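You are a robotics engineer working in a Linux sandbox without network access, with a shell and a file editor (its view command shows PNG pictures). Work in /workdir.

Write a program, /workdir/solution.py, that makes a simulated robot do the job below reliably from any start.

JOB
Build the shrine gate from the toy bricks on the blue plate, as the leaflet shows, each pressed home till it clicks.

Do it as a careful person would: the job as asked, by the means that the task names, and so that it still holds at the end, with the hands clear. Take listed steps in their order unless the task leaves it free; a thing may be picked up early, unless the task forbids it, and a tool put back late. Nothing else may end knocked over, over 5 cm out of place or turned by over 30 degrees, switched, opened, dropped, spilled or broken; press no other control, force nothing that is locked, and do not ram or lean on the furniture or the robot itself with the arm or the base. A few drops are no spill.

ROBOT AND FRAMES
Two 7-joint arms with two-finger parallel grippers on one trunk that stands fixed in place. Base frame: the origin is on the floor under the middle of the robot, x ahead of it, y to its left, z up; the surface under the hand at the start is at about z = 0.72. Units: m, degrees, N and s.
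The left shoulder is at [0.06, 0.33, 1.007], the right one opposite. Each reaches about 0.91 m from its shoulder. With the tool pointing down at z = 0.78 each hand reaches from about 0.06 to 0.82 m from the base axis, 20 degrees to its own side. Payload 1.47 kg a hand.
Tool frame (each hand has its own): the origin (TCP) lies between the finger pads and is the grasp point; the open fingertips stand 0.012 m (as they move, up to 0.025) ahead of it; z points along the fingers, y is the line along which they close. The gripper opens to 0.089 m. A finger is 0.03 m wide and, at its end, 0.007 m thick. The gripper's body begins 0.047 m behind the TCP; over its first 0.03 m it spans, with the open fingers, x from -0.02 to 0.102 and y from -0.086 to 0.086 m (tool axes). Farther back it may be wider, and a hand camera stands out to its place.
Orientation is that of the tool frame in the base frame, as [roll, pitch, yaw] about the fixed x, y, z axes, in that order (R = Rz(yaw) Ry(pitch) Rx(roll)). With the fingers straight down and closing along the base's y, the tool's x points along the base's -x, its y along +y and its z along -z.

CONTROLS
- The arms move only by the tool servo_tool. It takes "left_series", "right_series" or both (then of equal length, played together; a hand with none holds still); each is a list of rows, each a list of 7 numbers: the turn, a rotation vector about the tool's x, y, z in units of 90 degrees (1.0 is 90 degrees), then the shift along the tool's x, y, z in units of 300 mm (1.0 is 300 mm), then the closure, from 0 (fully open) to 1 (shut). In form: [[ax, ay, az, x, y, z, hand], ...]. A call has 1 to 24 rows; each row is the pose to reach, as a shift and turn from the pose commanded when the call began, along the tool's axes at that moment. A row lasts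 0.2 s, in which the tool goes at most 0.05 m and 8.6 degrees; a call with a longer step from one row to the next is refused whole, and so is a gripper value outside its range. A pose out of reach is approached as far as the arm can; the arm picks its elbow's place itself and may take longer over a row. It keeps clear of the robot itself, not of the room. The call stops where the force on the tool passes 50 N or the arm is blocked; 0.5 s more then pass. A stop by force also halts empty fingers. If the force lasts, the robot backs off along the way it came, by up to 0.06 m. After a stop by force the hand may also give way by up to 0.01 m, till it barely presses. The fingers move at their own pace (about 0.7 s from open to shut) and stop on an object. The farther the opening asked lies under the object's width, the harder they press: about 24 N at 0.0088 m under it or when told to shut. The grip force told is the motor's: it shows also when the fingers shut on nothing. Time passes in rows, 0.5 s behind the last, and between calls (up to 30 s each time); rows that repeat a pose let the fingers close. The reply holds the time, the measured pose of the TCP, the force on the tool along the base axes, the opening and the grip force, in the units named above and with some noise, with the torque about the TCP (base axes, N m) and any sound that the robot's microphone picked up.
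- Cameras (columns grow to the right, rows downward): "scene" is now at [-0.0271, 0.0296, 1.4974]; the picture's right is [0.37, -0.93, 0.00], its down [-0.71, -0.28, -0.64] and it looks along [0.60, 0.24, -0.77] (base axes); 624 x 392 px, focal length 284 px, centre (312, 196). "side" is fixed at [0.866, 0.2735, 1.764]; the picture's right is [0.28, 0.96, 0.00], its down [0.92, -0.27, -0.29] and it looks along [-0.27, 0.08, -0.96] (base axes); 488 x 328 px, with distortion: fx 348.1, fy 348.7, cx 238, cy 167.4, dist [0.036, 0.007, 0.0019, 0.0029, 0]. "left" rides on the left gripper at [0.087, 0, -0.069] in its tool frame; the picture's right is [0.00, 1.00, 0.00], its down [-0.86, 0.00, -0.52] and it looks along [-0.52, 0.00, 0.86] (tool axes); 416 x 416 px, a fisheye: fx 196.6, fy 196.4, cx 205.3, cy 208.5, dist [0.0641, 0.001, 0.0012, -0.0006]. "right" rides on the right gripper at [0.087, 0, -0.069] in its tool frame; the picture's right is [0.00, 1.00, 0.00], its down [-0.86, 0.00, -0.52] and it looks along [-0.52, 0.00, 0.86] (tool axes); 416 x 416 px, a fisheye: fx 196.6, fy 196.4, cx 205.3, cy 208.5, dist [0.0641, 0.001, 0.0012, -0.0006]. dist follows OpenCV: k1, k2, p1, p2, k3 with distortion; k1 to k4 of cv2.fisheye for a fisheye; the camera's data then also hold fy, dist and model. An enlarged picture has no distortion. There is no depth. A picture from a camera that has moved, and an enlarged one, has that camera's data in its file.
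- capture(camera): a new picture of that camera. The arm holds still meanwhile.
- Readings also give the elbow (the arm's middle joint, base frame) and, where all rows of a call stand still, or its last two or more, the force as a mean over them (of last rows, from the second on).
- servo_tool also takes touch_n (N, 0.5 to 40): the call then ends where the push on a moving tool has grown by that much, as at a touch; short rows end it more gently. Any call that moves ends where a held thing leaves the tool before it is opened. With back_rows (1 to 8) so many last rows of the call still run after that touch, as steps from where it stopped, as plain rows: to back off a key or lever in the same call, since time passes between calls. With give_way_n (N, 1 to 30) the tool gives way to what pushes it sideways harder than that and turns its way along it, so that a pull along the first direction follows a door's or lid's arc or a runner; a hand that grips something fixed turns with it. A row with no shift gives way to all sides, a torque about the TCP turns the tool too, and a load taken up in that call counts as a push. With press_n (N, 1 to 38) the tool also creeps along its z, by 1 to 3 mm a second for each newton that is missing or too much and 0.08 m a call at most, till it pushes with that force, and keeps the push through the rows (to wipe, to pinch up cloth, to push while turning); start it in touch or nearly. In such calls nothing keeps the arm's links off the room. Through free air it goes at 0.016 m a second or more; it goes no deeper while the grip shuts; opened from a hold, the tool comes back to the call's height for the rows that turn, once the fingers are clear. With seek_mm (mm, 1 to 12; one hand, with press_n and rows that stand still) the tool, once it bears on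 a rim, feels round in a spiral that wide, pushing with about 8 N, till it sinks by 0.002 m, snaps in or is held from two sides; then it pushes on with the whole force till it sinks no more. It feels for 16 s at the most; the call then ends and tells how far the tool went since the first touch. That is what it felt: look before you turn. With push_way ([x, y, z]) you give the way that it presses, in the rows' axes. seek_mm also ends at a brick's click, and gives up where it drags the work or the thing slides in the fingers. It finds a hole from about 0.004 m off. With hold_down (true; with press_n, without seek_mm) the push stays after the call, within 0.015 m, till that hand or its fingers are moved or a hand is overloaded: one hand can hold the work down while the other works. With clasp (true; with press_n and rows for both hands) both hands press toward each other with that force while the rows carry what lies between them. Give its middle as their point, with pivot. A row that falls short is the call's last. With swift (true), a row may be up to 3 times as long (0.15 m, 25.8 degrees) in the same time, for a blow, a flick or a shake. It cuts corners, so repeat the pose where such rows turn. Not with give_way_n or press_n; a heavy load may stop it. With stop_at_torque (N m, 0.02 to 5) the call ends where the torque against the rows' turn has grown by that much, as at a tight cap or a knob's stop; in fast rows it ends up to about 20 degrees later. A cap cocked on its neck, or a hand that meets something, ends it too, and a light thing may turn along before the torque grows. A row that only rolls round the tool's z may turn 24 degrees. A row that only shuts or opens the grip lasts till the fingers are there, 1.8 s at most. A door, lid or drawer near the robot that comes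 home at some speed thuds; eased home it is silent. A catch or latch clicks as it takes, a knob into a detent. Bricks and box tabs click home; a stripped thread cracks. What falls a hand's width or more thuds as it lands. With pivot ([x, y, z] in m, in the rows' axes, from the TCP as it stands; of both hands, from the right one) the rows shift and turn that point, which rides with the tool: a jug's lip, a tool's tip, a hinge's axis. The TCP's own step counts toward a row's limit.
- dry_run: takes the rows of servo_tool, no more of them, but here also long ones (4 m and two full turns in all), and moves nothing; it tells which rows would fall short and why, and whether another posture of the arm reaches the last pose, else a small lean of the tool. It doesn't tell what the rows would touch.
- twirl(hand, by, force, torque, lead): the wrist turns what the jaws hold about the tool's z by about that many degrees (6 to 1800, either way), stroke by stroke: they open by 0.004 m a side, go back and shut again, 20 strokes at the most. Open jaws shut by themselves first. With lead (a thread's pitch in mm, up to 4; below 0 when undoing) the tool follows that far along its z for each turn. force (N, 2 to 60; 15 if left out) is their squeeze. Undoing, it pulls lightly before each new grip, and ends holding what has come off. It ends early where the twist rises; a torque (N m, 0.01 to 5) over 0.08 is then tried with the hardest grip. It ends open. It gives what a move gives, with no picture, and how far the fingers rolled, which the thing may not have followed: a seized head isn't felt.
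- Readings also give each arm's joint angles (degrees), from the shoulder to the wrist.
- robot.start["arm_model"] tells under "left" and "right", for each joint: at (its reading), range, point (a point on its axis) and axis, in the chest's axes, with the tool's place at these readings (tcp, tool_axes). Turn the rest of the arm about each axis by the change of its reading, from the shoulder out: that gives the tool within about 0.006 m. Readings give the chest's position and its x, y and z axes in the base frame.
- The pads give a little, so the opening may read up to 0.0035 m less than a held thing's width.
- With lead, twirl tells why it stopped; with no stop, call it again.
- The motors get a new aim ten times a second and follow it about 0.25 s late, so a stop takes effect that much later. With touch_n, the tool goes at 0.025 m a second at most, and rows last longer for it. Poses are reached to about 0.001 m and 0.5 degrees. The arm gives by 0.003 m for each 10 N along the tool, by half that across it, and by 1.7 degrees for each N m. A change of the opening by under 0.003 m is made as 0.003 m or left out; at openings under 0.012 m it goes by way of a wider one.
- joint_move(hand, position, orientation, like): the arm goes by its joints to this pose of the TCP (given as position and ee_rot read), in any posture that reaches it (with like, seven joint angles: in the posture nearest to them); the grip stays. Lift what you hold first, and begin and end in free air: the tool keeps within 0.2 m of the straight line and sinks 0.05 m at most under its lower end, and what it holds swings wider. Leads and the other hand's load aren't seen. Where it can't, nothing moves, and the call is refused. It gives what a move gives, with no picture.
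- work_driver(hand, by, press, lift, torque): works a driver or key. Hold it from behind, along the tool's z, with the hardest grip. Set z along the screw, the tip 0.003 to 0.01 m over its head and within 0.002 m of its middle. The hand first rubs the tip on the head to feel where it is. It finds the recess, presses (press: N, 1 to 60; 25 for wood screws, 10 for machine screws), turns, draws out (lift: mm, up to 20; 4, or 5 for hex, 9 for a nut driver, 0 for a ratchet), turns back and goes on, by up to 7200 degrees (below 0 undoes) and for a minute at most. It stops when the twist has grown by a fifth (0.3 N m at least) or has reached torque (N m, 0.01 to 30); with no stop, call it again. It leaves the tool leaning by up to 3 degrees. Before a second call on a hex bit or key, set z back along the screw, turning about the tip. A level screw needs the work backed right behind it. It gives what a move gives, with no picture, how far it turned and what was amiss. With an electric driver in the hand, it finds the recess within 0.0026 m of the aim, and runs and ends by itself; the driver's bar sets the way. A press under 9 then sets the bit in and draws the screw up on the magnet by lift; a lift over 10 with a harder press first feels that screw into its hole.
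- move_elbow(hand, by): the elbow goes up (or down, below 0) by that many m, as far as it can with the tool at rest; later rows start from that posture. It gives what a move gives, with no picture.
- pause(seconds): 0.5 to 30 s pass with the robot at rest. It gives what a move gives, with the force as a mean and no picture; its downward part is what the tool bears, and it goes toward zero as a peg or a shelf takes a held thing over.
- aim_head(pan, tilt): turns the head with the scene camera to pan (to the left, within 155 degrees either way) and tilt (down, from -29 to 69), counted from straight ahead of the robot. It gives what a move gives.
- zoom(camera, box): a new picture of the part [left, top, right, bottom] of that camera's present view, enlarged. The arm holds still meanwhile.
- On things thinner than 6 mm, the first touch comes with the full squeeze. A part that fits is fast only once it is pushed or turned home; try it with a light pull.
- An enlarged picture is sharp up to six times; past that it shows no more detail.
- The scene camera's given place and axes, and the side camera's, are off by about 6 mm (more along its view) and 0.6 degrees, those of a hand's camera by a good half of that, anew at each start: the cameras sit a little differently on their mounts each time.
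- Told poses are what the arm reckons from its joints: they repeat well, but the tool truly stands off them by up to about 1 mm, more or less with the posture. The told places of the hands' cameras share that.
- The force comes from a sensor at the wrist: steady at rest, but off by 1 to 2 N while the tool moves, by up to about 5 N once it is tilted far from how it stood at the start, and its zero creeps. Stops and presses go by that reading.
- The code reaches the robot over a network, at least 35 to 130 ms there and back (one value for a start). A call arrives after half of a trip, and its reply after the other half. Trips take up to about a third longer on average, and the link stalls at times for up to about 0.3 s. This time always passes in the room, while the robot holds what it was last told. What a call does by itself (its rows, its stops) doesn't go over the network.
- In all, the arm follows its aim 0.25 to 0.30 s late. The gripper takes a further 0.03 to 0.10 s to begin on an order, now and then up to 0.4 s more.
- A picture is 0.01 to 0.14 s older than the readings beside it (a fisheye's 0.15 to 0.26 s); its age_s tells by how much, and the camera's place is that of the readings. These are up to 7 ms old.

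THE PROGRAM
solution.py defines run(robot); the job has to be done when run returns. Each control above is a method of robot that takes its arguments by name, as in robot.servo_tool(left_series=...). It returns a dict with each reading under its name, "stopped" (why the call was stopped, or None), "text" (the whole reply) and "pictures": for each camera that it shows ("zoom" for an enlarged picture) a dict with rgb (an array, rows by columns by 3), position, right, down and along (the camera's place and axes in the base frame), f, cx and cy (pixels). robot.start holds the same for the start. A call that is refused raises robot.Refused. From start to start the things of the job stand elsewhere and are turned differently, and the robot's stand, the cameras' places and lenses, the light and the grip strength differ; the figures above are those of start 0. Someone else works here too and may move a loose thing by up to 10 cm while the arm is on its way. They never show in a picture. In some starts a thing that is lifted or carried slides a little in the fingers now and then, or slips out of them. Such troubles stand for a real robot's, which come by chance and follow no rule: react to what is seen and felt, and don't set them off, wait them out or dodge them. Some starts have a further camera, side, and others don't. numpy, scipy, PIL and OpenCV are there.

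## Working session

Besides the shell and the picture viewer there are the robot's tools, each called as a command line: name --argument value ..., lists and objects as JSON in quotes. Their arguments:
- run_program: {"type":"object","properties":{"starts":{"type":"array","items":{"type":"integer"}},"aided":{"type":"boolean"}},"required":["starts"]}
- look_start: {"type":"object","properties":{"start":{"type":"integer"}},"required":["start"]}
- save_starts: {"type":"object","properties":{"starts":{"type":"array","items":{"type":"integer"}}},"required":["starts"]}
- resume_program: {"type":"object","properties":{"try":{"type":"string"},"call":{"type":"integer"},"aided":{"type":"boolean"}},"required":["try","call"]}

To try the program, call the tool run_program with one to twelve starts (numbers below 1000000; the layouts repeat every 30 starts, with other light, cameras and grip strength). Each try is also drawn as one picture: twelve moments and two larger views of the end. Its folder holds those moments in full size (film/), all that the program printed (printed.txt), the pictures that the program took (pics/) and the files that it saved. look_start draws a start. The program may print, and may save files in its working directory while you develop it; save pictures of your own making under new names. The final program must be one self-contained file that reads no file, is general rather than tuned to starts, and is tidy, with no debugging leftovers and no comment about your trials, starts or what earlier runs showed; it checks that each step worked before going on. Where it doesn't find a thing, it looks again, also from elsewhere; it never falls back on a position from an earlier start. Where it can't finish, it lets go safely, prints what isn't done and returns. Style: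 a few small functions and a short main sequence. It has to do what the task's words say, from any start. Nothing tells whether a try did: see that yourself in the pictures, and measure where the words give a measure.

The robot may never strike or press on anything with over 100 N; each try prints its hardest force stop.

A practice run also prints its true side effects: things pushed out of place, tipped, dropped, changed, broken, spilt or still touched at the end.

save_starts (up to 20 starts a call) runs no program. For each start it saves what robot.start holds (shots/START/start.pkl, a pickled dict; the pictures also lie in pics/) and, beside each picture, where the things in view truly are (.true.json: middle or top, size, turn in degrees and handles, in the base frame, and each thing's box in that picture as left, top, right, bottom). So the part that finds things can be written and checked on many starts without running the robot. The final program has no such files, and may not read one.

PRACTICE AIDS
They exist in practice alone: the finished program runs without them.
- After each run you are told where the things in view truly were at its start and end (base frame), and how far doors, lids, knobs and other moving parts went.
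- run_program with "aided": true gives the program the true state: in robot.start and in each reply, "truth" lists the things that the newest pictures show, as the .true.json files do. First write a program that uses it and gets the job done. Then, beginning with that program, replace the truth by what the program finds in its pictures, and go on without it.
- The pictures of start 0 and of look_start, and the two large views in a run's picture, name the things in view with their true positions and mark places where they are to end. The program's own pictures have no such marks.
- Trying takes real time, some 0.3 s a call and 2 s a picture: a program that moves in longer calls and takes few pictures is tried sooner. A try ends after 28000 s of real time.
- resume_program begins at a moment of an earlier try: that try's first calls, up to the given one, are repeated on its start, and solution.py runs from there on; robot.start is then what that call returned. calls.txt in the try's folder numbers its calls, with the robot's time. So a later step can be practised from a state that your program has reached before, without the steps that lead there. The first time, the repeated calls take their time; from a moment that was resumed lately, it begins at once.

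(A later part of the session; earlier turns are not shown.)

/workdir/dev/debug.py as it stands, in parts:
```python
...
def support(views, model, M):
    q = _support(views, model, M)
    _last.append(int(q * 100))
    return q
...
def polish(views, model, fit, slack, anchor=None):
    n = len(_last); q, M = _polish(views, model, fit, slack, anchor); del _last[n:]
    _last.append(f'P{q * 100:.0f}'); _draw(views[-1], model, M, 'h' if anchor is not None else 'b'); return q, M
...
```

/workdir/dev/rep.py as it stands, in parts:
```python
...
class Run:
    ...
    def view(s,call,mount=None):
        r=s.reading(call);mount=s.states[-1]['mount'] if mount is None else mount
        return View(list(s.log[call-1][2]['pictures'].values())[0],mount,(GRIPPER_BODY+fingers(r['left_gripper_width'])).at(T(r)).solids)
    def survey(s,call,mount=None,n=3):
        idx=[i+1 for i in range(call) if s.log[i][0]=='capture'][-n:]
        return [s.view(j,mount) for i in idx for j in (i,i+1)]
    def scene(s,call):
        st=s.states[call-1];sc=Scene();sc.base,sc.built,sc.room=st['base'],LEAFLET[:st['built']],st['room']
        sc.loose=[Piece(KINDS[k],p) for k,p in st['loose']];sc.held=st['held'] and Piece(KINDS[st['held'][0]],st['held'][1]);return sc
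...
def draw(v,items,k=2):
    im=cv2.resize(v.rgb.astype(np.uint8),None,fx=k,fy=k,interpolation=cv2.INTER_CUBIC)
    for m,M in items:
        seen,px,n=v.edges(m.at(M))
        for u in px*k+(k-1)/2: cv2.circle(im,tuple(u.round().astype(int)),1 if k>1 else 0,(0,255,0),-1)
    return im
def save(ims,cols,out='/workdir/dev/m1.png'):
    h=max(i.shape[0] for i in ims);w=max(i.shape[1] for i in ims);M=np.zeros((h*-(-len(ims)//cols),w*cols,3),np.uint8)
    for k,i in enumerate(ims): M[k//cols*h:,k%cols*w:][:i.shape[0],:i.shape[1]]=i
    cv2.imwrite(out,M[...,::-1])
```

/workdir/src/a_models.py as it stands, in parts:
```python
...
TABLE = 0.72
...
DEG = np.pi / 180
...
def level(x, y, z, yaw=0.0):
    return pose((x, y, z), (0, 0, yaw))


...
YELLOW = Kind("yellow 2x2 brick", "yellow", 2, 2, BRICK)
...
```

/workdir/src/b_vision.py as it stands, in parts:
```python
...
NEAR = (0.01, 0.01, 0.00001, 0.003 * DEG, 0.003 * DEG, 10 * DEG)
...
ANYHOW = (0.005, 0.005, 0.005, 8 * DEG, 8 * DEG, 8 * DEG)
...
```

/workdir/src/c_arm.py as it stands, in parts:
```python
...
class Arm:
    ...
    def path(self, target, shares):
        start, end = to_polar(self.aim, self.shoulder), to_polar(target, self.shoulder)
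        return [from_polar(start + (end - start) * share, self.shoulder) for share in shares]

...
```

View /workdir/dev/m1.png

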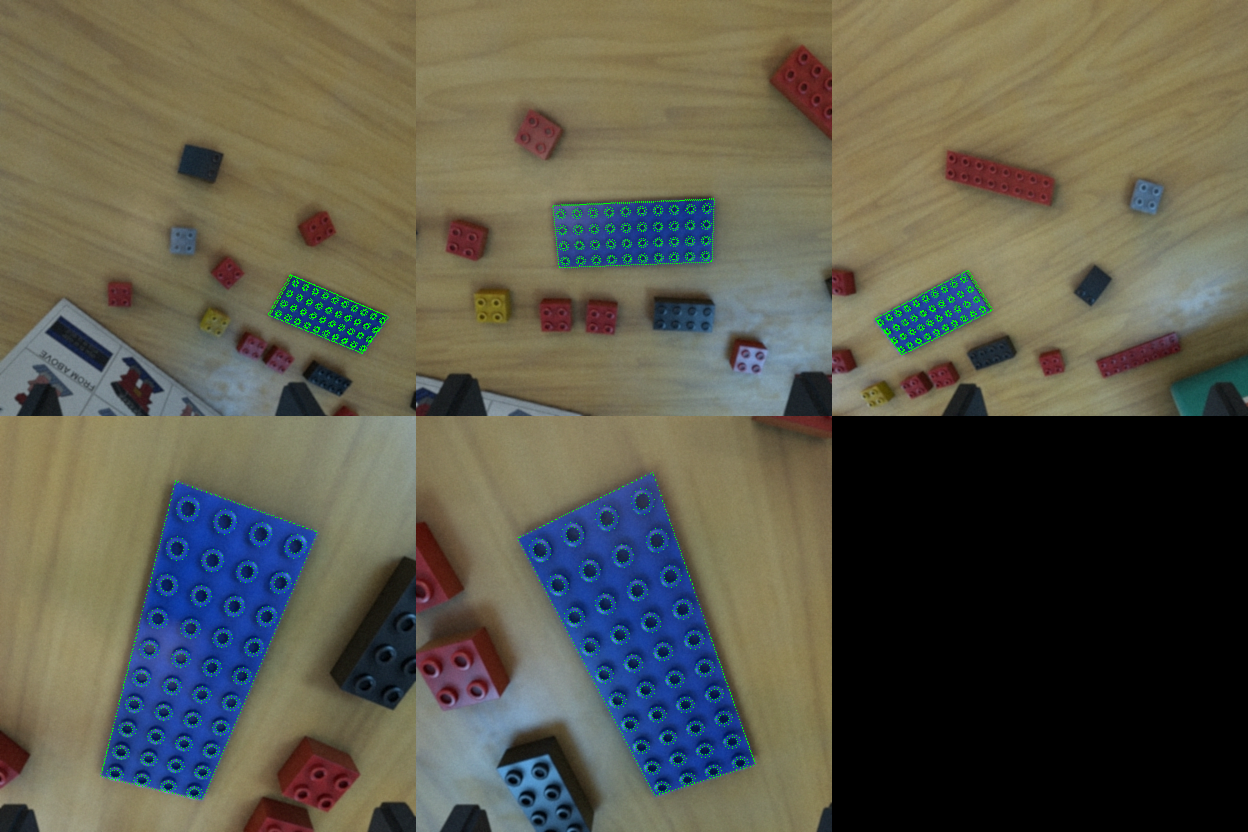

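```bash
cd /workdir; grep -E "PICK|Setback|blocked|find_pieces" runs/025_start105/dbg.txt | cut -c1-140 | awk 'NR<5 || NR>20' | head -48; python3 - <<'E'
import sys;sys.path.insert(0,'dev')
from rep import *
R=Run('025_start105')
for i,(n,k,r) in enumerate(R.log):
    if r.get('stopped') and not k.get('touch_n'): print(i+1,r['stopped'],r['left_position'],r['left_force'])
vs=R.survey(163);sc=R.scene(163)
M=level(.555,.581,TABLE,-108*DEG);q,M=polish(vs,YELLOW.model,M,ANYHOW);print(q,M[:3,3],M[2,:3],[round(support([v],YELLOW.model,M),2) for v in vs])
P=[p for p in R.scene(164).loose if p.kind is YELLOW][0];print([round(support([v],YELLOW.model,P.pose),2) for v in vs])
c=[i+1 for i,(n,k,r) in enumerate(R.log[:178]) if n=='zoom'][-1];v=R.view(c)
print(c,polish([v],YELLOW.model,M,NEAR)[0],support([v],YELLOW.model,P.pose))
save([draw(v,[(YELLOW.model,P.pose)],1) for v in vs[1::2]+[v]],4)
E
```

```text
[22 48s] find_pieces red2x2brick(0.534,0.312,108) red2x2brick(0.681,0.521,126) black2x3slope(0.748,0.510,61) red2x8brick(0.814,0.115,83) red
[50 165s] PICK grey2x2brick(0.598,0.529,z0.766,up[-0.57  0.82  0.08]) polar [565.96  19.88 778.04 -35.1   44.89   0.7 ] open 0.042
Setback: the grey 2x2 brick is not where it was seen.
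[68 224s] find_pieces red2x8brick(0.814,0.115,83) black2x3slope(0.748,0.510,61) red2x2brick(0.729,0.626,63) red2x2brick(0.702,0.434,71) blac
Setback: the yellow 2x2 brick is not where it was seen.
[247 852s] find_pieces black2x3slope(0.748,0.510,61) red2x2brick(0.702,0.434,72) red2x2brick(0.681,0.521,126) red2x8brick(0.814,0.115,83) re
[256 876s] PICK yellow2x2brick(0.553,0.576,z0.734,up[ 0.02  0.98 -0.18]) polar [555.47  27.52 758.91 -21.73   5.36  -1.01] open 0.0334
Setback: the left arm did not get where it should.
[270 924s] find_pieces red2x2brick(0.534,0.312,108) red2x2brick(0.681,0.521,126) red2x2brick(0.537,0.440,154) black2x3slope(0.748,0.510,61) 
[279 947s] PICK grey2x2brick(0.492,0.140,105) polar [471.49 -23.76 750.67  39.02  -0.    -0.  ] open 0.042
[304 1013s] PICK grey2x2brick(0.618,0.566,72) polar [605.85  22.98 750.67 -40.55   0.     0.  ] open 0.042
Setback: a finger met something on the way down.
[322 1042s] find_pieces black2x3slope(0.748,0.510,61) red2x2brick(0.702,0.434,71) red2x2brick(0.729,0.626,62) grey2x2brick(0.618,0.566,162) 
[322 1042s] PICK grey2x2brick(0.618,0.566,162) polar [606.19  22.96 750.67 -40.89  -0.     0.  ] open 0.042
[348 1104s] PICK red2x2brick(0.534,0.313,108) polar [474.49  -2.08 750.67  19.72   0.     0.  ] open 0.042
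[373 1144s] PICK red2x2brick(0.702,0.434,71) polar [650.7    9.2  750.67 -27.81   0.     0.  ] open 0.042
[400 1186s] PICK red2x2brick(0.537,0.440,154) polar [489.31  13.01 750.67 -38.83   0.     0.  ] open 0.042
[428 1229s] PICK red2x2brick(0.681,0.521,126) polar [649.82  17.08 750.67  19.23   0.     0.  ] open 0.042
Setback: the left arm did not get where it should.
[448 1260s] find_pieces red2x2brick(0.681,0.520,126) black2x3slope(0.748,0.510,61) red2x8brick(0.814,0.115,83) red2x2brick(0.729,0.625,62) r
[457 1286s] PICK red2x2brick(0.681,0.520,126) polar [649.71  16.99 750.67  18.81   0.     0.  ] open 0.042
[483 1357s] PICK red2x8plate(0.564,0.036,89) polar [583.71 -30.27 744.67 -60.47   0.     0.  ] open 0.042
[510 1403s] PICK yellow2x2brick(0.557,0.588,70) polar [541.59  25.56 747.72  43.01  42.68 -42.2 ] open 0.042
[526 1449s] PICK yellow2x2brick(0.627,0.514,18) polar [595.86  18.03 750.67   0.09   0.     0.  ] open 0.042
[553 1492s] PICK red2x2brick(0.501,0.227,150) polar [455.03 -13.19 750.67 -17.     0.     0.  ] open 0.042
[580 1538s] PICK red2x2brick(0.729,0.625,62) polar [729.25  23.71 747.51  37.9    6.14  -7.89] open 0.042
[594 1564s] PICK red2x2brick(0.661,0.527,48) polar [634.58  18.22 750.67  29.59   0.     0.  ] open 0.042
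[620 1608s] PICK red2x8brick(0.814,0.115,83) polar [775.65 -16.04 755.84 -81.22   3.36 -21.74] open 0.042
[633 1637s] PICK red2x8brick(0.636,0.074,96) polar [630.49 -23.99 750.67 -60.11  -0.     0.  ] open 0.042
Setback: no black 2x4 brick is in sight that can be gripped.
[683 1715s] find_pieces black2x3slope(0.748,0.510,61) black2x4brick(0.673,0.205,83) black2x3slope(0.718,0.100,-58) [76, 69, 73, 42, 80] cpu 
[683 1715s] PICK black2x4brick(0.673,0.205,83) polar [625.63 -11.49 750.67 -85.6    0.     0.  ] open 0.042
[710 1770s] PICK black2x3slope(0.718,0.100,-58) polar [691.99 -18.94 748.67 -38.83   0.     0.  ] open 0.042
[738 1815s] PICK black2x3slope(0.748,0.510,61) polar [706.28  14.24 746.44  47.03   3.66  -3.41] open 0.042
[753 1840s] PICK black2x3slope(0.680,0.538,78) polar [651.23  18.04 748.67  59.97   0.     0.  ] open 0.042
259 stopped in row 8 (left hand): the force on the tool passed its limit at 50 N (the readings are from after the stop); the commanded pose is now the measured one [0.5258, 0.6007, 0.9536] [-0.4, -2.1, 0.6]
437 stopped in row 3 (left hand): the held thing left the tool; the commanded pose is now the measured one [0.6812, 0.5196, 0.8004] [0.4, -0.3, -0.7]
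0.3357562152206782 [0.55 0.58 0.72] [-0.   -0.01  1.  ] [np.float64(0.39), np.float64(0.35), np.float64(0.45), np.float64(0.26), np.float64(0.27), np.float64(0.21)]
[np.float64(0.45), np.float64(0.39), np.float64(0.45), np.float64(0.37), np.float64(0.49), np.float64(0.53)]
177 0.2479761697739215 0.14338565723777846
```

View /workdir/dev/m1.png

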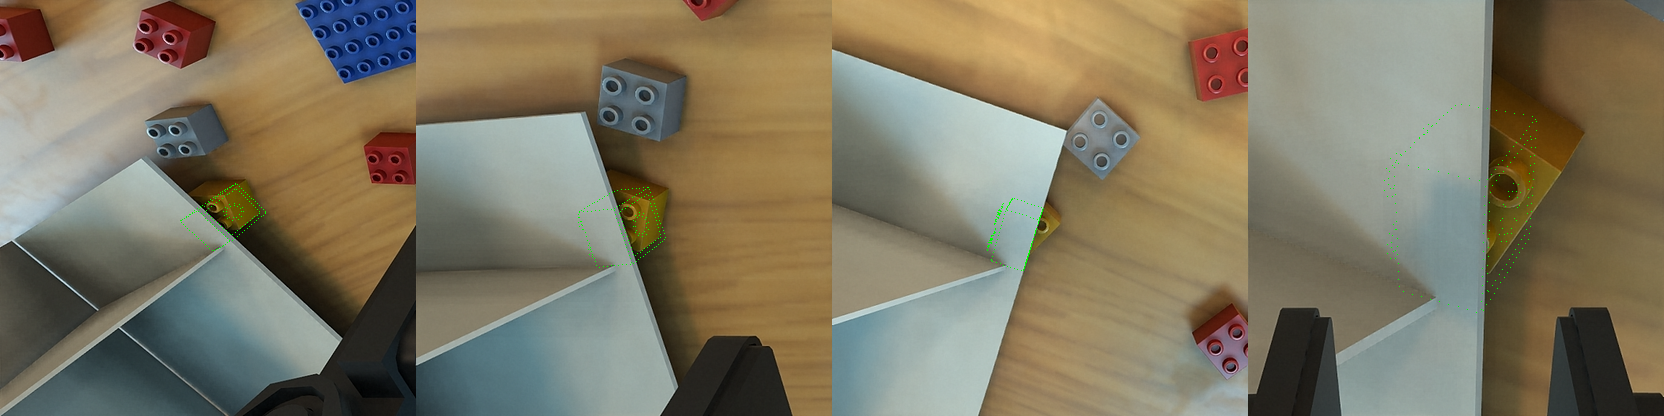

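```bash
cd /workdir && wc -l src/*.py && cat src/a_models.py src/b_vision.py
```

```text
  204 src/a_models.py
  205 src/b_vision.py
  158 src/c_arm.py
  236 src/d_scene.py
  180 src/e_plan.py
  276 src/f_build.py
 1259 total
"""Build the shrine gate from toy bricks with the left arm and its hand camera."""
import contextlib
import functools
import itertools
import re
from dataclasses import dataclass

import cv2
import numpy as np
from scipy import ndimage
from scipy.optimize import least_squares
from scipy.spatial import cKDTree
from scipy.spatial.transform import Rotation

PITCH, BRICK, PLATE, STUD = 0.016, 0.0192, 0.0064, 0.0042
STUD_RINGS, TUBE_RINGS = (0.0029, 0.0047), (0.0048, 0.0065)
WALL, ROUNDING = 0.0032, 0.00025
TABLE = 0.72
SHOULDER, UPPER_ARM, FOREARM = np.array([0.06, 0.33, 1.007]), 0.298, 0.351
FULL_OPENING = 0.0887
DEG = np.pi / 180


class Setback(Exception):
    """A step did not work out."""


# ---------------------------------------------------------------- geometry

def pose(shift=(0, 0, 0), turn=(0, 0, 0)):
    matrix = np.eye(4)
    matrix[:3, :3] = Rotation.from_rotvec(turn).as_matrix()
    matrix[:3, 3] = shift
    return matrix


def level(x, y, z, yaw=0.0):
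    return pose((x, y, z), (0, 0, yaw))


def raised(matrix, height):
    return pose((0, 0, height)) @ matrix


def apply(matrix, points):
    return np.asarray(points) @ matrix[:3, :3].T + matrix[:3, 3]


def turn_of(matrix):
    return Rotation.from_matrix(matrix[:3, :3]).as_rotvec()


def vector_of(matrix):
    return np.r_[matrix[:3, 3], turn_of(matrix)]


def yaw_of(matrix):
    return np.arctan2(matrix[1, 0], matrix[0, 0])


def wrap(angle):
    return (angle + np.pi) % (2 * np.pi) - np.pi


def spread(reach, step):
    count = int(round(reach / step))
    return np.arange(-count, count + 1) * step


def grid(*axes):
    return np.stack(np.meshgrid(*axes, indexing="ij"), -1).reshape(-1, len(axes))


def best_of(scored):
    return max(scored, key=lambda item: item[0])


inv, norm = np.linalg.inv, np.linalg.norm
DOWN = pose(turn=(np.pi, 0, 0))
CUBE_TURNS = [pose(turn=turn) for turn in Rotation.create_group("O").as_rotvec()]


@dataclass
class Model:
    """Edge samples (straight ones and stud rings) and the convex solids that can hide them."""
    points: np.ndarray
    tangents: np.ndarray
    straight: np.ndarray
    solids: list

    def at(self, matrix):
        back = inv(matrix)
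        return Model(apply(matrix, self.points), self.tangents @ matrix[:3, :3].T,
                     self.straight, [planes @ back for planes in self.solids])

    def __add__(self, other):
        return Model(np.r_[self.points, other.points], np.r_[self.tangents, other.tangents],
                     np.r_[self.straight, other.straight], self.solids + other.solids)


def lines(segments, spacing=0.002, solids=()):
    points, tangents = [], []
    for start, end in np.array(segments):
        count = max(1, int(norm(end - start) / spacing))
        points += [start + (end - start) * (k + 0.5) / count for k in range(count)]
        tangents += [(end - start) / norm(end - start)] * count
    return Model(np.array(points), np.array(tangents), np.ones(len(points), bool), list(solids))


def prism(profile, low, high, spacing=0.002):
    """A convex x-z profile (counter-clockwise) drawn out along y from low to high."""
    segments, planes = [], [(0, -1, 0, low), (0, 1, 0, -high)]
    for (x0, z0), (x1, z1) in zip(profile, profile[1:] + profile[:1]):
        segments += [((x0, y, z0), (x1, y, z1)) for y in (low, high)] + [((x0, low, z0), (x0, high, z0))]
        normal = np.array([z1 - z0, 0, x0 - x1]) / np.hypot(z1 - z0, x0 - x1)
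        planes.append((*normal, -normal @ (x0, 0, z0)))
    return lines(segments, spacing, [np.array(planes)])


def block(xs, ys, zs, spacing=0.002):
    return prism([(xs[0], zs[0]), (xs[1], zs[0]), (xs[1], zs[1]), (xs[0], zs[1])], *ys, spacing)


def rings(centres, radii):
    angles = (np.arange(12) + 0.5) * np.pi / 6
    out = np.c_[np.cos(angles), np.sin(angles), 0 * angles]
    points = np.concatenate([centre + radius * out for centre in centres for radius in radii])
    tangents = np.tile(np.cross((0, 0, 1), out), (len(centres) * len(radii), 1))
    return Model(points, tangents, np.zeros(len(points), bool), [])


class Kind:
    """A sort of piece. Its origin is the middle of its underside; a slope falls toward +x."""

    def __init__(self, name, colour, long, wide, height, sloped=False):
        self.name, self.colour, self.height, self.sloped = name, colour, height, sloped
        self.length, self.width = long * PITCH, wide * PITCH
        self.size = np.array([self.length, self.width, height + STUD])
        self.symmetry = 1 if sloped else 4 if long == wide else 2
        x, y = self.length / 2 - ROUNDING, self.width / 2 - ROUNDING
        top = [(x, PLATE), (PITCH - x, height)] if sloped else [(x, height)]
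        columns, rows = ((np.arange(count) - (count - 1) / 2) * PITCH for count in (long, wide))
        studs = rings(grid(columns[:1] if sloped else columns, rows, [height + STUD]), STUD_RINGS)
        tubes = rings(grid(columns[1:] - PITCH / 2, rows[1:] - PITCH / 2, [0]), TUBE_RINGS)
        rim = (self.size / 2 - WALL) * [(1, 1, 0), (-1, 1, 0), (-1, -1, 0), (1, -1, 0), (1, 1, 0)]
        self.model = prism([(-x, 0), (x, 0), *top, (-x, height)], -y, y) + studs + tubes + lines([*zip(rim, rim[1:])])


BASE = Kind("blue base plate", "blue", 10, 4, PLATE)
GREY = Kind("grey 2x2 brick", "grey", 2, 2, BRICK)
RED = Kind("red 2x2 brick", "red", 2, 2, BRICK)
YELLOW = Kind("yellow 2x2 brick", "yellow", 2, 2, BRICK)
TIE = Kind("red 2x8 plate", "red", 8, 2, PLATE)
LINTEL = Kind("red 2x8 brick", "red", 8, 2, BRICK)
RIDGE = Kind("black 2x4 brick", "black", 4, 2, BRICK)
SLOPE = Kind("black 2x3 slope", "black", 3, 2, BRICK, sloped=True)
LOOSE_KINDS = (GREY, RED, YELLOW, TIE, LINTEL, RIDGE, SLOPE)


@dataclass(eq=False)
class Step:
    """One piece of the leaflet: how many studs along the base plate it sits, and on how many bricks and plates."""
    kind: Kind
    along: float
    bricks: int
    plates: int
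    beside: bool = False

    @property
    def seat(self):
        return level(self.along * PITCH, 0, self.bricks * BRICK + self.plates * PLATE, np.pi * (self.along < 0))


LEAFLET = [
    Step(GREY, 2, 0, 1), Step(GREY, -2, 0, 1),
    Step(RED, 2, 1, 1), Step(RED, -2, 1, 1),
    Step(RED, 2, 2, 1), Step(RED, -2, 2, 1),
    Step(TIE, 0, 3, 1),
    Step(YELLOW, 0, 3, 2),
    Step(RED, 2, 3, 2, beside=True), Step(RED, -2, 3, 2, beside=True),
    Step(LINTEL, 0, 4, 2),
    Step(RIDGE, 0, 5, 2),
    Step(SLOPE, 3.5, 5, 2, beside=True), Step(SLOPE, -3.5, 5, 2, beside=True),
]


def tip_length(opening):
    """How far the fingertips stand ahead of the TCP: they swing on links as they close."""
    return np.sqrt(0.055 ** 2 - (opening / 2 - 0.009) ** 2) - 0.030


GRIPPER_BODY = block((-0.039, 0.039), (-0.05, 0.05), (-0.15, -0.047), 0.012)
HAND_BULK = (GRIPPER_BODY + block((0.04, 0.102), (-0.025, 0.025), (-0.12, -0.047), 0.012)
             + block((-0.05, 0.05), (-0.05, 0.05), (-0.26, -0.15), 0.025))


def fingers(opening):
    """Both fingers with their links, in the tool frame."""
    tip, inner = tip_length(opening), opening / 2
    finger = (block((-0.0155, 0.0155), (inner, inner + 0.0075), (tip - 0.016, tip), 0.005)
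              + block((-0.0155, 0.0155), (inner, inner + 0.013), (tip - 0.036, tip - 0.016), 0.005)
              + block((-0.018, 0.018), (inner, inner + 0.022), (tip - 0.052, tip - 0.036), 0.008)
              + block((-0.02, 0.02), (inner, inner + 0.042), (-0.09, tip - 0.052), 0.008))
    return finger + finger.at(level(0, 0, 0, np.pi))

# ---------------------------------------------------------------- vision

COLOURS = ("wood", "blue", "red", "yellow", "black", "grey", "other")


def colour_labels(rgb):
    """Index into COLOURS for each pixel, judged against the table's wood in the same picture."""
    rgb = cv2.GaussianBlur(rgb, (0, 0), 0.7) + 6
    red, green, blue = rgb.transpose(2, 0, 1)
    wood = (green > 60) & (green < red * 1.02) & (green > red * 0.72) & (blue > green * 0.45) & (blue < green * 0.82)
    table = np.median(rgb[wood], 0) if wood.mean() > 0.02 else np.array([156.0, 136, 90])
    red, light, blue = np.log(rgb / table).transpose(2, 0, 1)
    warm, cold = red - light, blue - light
    tests = [cold > 0.72, warm + 0.45 * cold > 0.27, (cold < -0.26) & (light > -0.8), light < -0.65,
             (cold > 0.3) & (light < 0.12), (cold > 0.25) | (warm < -0.2)]
    return np.select(tests, range(1, len(COLOURS)), 0)


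def hidden(points, eye, solids):
    """Which points have one of the convex solids between them and the eye."""
    covered = np.zeros(len(points), bool)
    for planes in solids:
        start = planes[:, :3] @ points.T + planes[:, 3:] + 0.0002
        rate = (planes[:, :3] @ eye + planes[:, 3] + 0.0002)[:, None] - start
        cross = -start / np.where(abs(rate) < 1e-12, 1e-12, rate)
        covered |= np.where(rate < 0, cross, 0).max(0, initial=0) < np.where(rate >= 0, cross, 1).min(0, initial=1)
    return covered


def camera_pose(picture):
    axes = np.array([picture["right"], picture["down"], picture["along"]]).T
    return pose(picture["position"], Rotation.from_matrix(axes).as_rotvec())


def through_lens(lens, local):
    """Pixels of points given in the camera's frame."""
    if lens.get("model") == "fisheye":
        radius = np.maximum(norm(local[..., :2], axis=-1, keepdims=True), 1e-9)
        angle = np.arctan2(radius, local[..., 2:])
        flat = local[..., :2] / radius * angle * np.polyval([*lens["dist"][::-1], 1], angle ** 2)
    else:
        flat = local[..., :2] / np.maximum(local[..., 2:], 1e-3)
    return flat * (lens["f"], lens.get("fy", lens["f"])) + (lens["cx"], lens["cy"])


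class View:
    """A picture of the hand camera, with its corrected pose and the solids that block it."""

    def __init__(self, picture, mount, blockers):
        self.lens, self.blockers, self.tensors = picture, blockers, {}
        self.rgb = np.asarray(picture["rgb"], np.float32)
        self.fisheye = picture.get("model") == "fisheye"
        self.told = camera_pose(picture)
        self.pose = self.told @ mount

    @property
    def eye(self):
        return self.pose[:3, 3]

    def project(self, points):
        return through_lens(self.lens, (points - self.eye) @ self.pose[:3, :3])

    def scale(self, point):
        """Pixels per metre at a point."""
        return self.lens["f"] / (norm(point - self.eye) if self.fisheye else (point - self.eye) @ self.pose[:3, 2])

    def sees(self, points, solids=()):
        pixels, size = self.project(points), np.array(self.rgb.shape[1::-1])
        seen = ((pixels > 3) & (pixels < size - 4)).all(1)
        if self.fisheye:
            seen &= norm(pixels - size / 2, axis=1) < 0.52 * size[0]
        seen[seen] = ~hidden(points[seen], self.eye, [*self.blockers, *solids])
        return seen

    def read(self, image, pixels):
        column = np.clip(np.rint(pixels[..., 0]).astype(int), 0, image.shape[1] - 1)
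        row = np.clip(np.rint(pixels[..., 1]).astype(int), 0, image.shape[0] - 1)
        return image[row, column]

    def edges(self, model):
        """The visible edge samples of a placed model: their mask, pixels and normals in the picture."""
        seen = self.sees(model.points, model.solids)
        pixels = self.project(model.points[seen])
        along = self.project(model.points[seen] + 1e-4 * model.tangents[seen]) - pixels
        return seen, pixels, along[:, ::-1] * (1, -1) / np.maximum(norm(along, axis=1, keepdims=True), 1e-9)

    def contrast(self, pixels, normals, blur):
        """How clearly (0 to 1) the picture shows an edge across these normals."""
        blur = max(0.7, round(blur * 2) / 2)
        if blur not in self.tensors:
            smooth = cv2.GaussianBlur(np.sqrt(self.rgb + 10) * 20 * blur, (0, 0), blur)
            down, right = np.gradient(smooth, axis=(0, 1))
            self.tensors[blur] = np.dstack([(right * right).sum(2), (right * down).sum(2), (down * down).sum(2)])
        tensor, (x, y) = self.read(self.tensors[blur], pixels), normals.T
        across = np.maximum(tensor[..., 0] * x * x + 2 * tensor[..., 1] * x * y + tensor[..., 2] * y * y, 0)
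        strength = np.maximum(np.sqrt(across) - np.sqrt(abs(tensor[..., 0] + tensor[..., 2] - across)), 0)
        return strength / (strength + 5)

    def nearest_edge(self, pixels, normals, window):
        """Offset along each normal to the best edge within the window, and that edge's strength."""
        offsets = spread(window + 1, 0.5)
        line = pixels[:, None] + normals[:, None] * offsets[:, None]
        side = normals[:, None, ::-1] * (1, -1)
        profile = sum(cv2.remap(self.rgb, (line + k * side).astype(np.float32), None, cv2.INTER_CUBIC,
                                borderMode=cv2.BORDER_REPLICATE) for k in (-1, 0, 1)) / 3
        slope = norm(profile[:, 2:] - profile[:, :-2], axis=2)
        before, middle, after = slope[:, :-2], slope[:, 1:-1], slope[:, 2:]
        peaks = middle * ((middle >= before) & (middle >= after))
        best = np.arange(len(pixels)), np.argmax(peaks * np.exp(-(offsets[2:-2] / window) ** 2), 1)
        bend = np.minimum(before[best] - 2 * middle[best] + after[best], -1e-6)
        return offsets[2:-2][best[1]] + np.clip((before[best] - after[best]) / bend / 4, -0.25, 0.25), peaks[best]


def search(views, model, guesses, shifts, blur):
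    """For each guess the shift that lays the model's edges best on the pictures, best first."""
    found = []
    for guess in guesses:
        placed, total, count = model.at(guess), np.zeros(len(shifts)), 10
        for view in views:
            seen, _, normals = view.edges(placed)
            some = np.arange(seen.sum())[::1 + seen.sum() // 400]
            weights = np.where(model.straight[seen][some], 1, 0.3)
            pixels = view.project(placed.points[seen][some] + shifts[:, None])
            total += view.contrast(pixels, normals[some], blur * view.scale(guess[:3, 3])) @ weights
            count += weights.sum()
        found.append((total.max() / count, pose(shifts[total.argmax()]) @ guess))
    return [matrix for _, matrix in sorted(found, key=lambda item: -item[0])]


def refine(views, model, start, slack, anchor=None):
    """Fit a pose to the edges. slack: how far it may leave the anchor, in m and rad along its own axes."""
    anchor = start if anchor is None else anchor
    state, slack = vector_of(inv(anchor) @ start), np.array(slack)
    for reach in (0.0014, 0.001, 0.0007, 0.0005, 0.0003):
        sights = [(view, *view.edges(model.at(anchor @ pose(state[:3], state[3:])))) for view in views]
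        sights = [(view, model.points[seen], normals) for view, seen, _, normals in sights if seen.any()]
        for _ in range(3):
            poses = [anchor @ pose(s[:3], s[3:]) for s in state + np.r_[np.zeros((1, 6)), np.eye(6) * 1e-5]]
            normal, pull = np.diag(slack ** -2), -state / slack ** 2
            for view, points, normals in sights:
                pixels, *nudged = view.project(np.array([apply(matrix, points) for matrix in poses]))
                window = max(1.5, reach * view.scale(apply(poses[0], points.mean(0))))
                miss, strength = view.nearest_edge(pixels, normals, window)
                rates = ((nudged - pixels) * normals).sum(2) / 1e-5
                weight = strength ** 2 / (strength ** 2 + 36) / (1 + (miss / (0.35 * window)) ** 2)
                normal, pull = normal + (rates * weight) @ rates.T, pull + rates @ (weight * miss)
            state = state + np.linalg.solve(normal, pull)
    return anchor @ pose(state[:3], state[3:])


def support(views, model, matrix):
    """The share of the model's visible edges that the pictures confirm."""
    placed, hits = model.at(matrix), [np.zeros(10)]
    for view in views:
        seen, pixels, normals = view.edges(placed)
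        if seen.any():
            near = max(0.7, 0.00025 * view.scale(placed.points[seen].mean(0)))
            miss, strength = view.nearest_edge(pixels, normals, 2.5 * near)
            hits.append((abs(miss) < near) * strength ** 2 / (strength ** 2 + 25))
    return np.concatenate(hits).mean()


def best_fit(views, model, starts, slack, anchor=None):
    """The best of the fits from several starts, as (support, pose)."""
    fits = [refine(views, model, start, slack, anchor) for start in starts]
    return best_of((support(views, model, fit), fit) for fit in fits)


def polish(views, model, fit, slack, anchor=None):
    """Fit again from all around, since the rings of the studs allow false fits close to the true one."""
    nudges = np.array([(0, 0), (1, 0), (-1, 0), (0, 1), (0, -1)]) * 0.0013
    return best_fit(views, model, [fit @ level(*nudge, 0) for nudge in nudges], slack, anchor)


ON_TABLE = (0.01, 0.01, 0.0004, 0.15 * DEG, 0.15 * DEG, 10 * DEG)
NEAR = (0.01, 0.01, 0.00001, 0.003 * DEG, 0.003 * DEG, 10 * DEG)
FREE = (0.01, 0.01, 0.01, 2 * DEG, 2 * DEG, 10 * DEG)
ANYHOW = (0.005, 0.005, 0.005, 8 * DEG, 8 * DEG, 8 * DEG)


def match_on_table(views, model, guess, reach, turns, slack=ON_TABLE, keep=1):
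    """Search coarsely around a level pose, fit the best few turns and return the winner as (support, pose)."""
    steps, guesses = spread(reach, 0.002), [guess @ level(0, 0, 0, turn) for turn in turns]
    return best_fit(views, model, search(views, model, guesses, grid(steps, steps, [0]), 0.001)[:keep], slack)


def match_closely(views, model, guess, reach, turns):
    return polish(views, model, match_on_table(views, model, guess, reach, turns, NEAR)[1], NEAR)


def match_freely(views, model, guess):
    """Fit a model that seems to be off in every way, as it does to a camera that is not calibrated yet."""
    steps, guesses = spread(0.016, 0.002), [raised(guess, rise) for rise in spread(0.012, 0.003)]
    starts = search(views, model, guesses, grid(steps, steps, [0]), 0.001)[:4]
    return polish(views, model, best_fit(views, model, starts, FREE)[1], FREE)


def match_in_hand(views, model, tool, sink):
    """Fit a model given in the tool's frame. It may have slid in the fingers, but along them only as far as sink."""
    guesses = [tool @ pose(turn=(0, pitch, 0)) for pitch in spread(8 * DEG, 4 * DEG)]
    shifts = grid(spread(0.008, 0.001), [0], spread(sink, 0.001)) @ tool[:3, :3].T
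    starts = [tool, *search(views, model, guesses, shifts, 0.0006)[:3]]
    slack = (0.004, 0.001, 0.00001 + sink / 3, 0.03 * DEG, 0.4 * DEG, 0.3 * DEG)
    return polish(views, model, best_fit(views, model, starts, slack, tool)[1], slack, tool)
```

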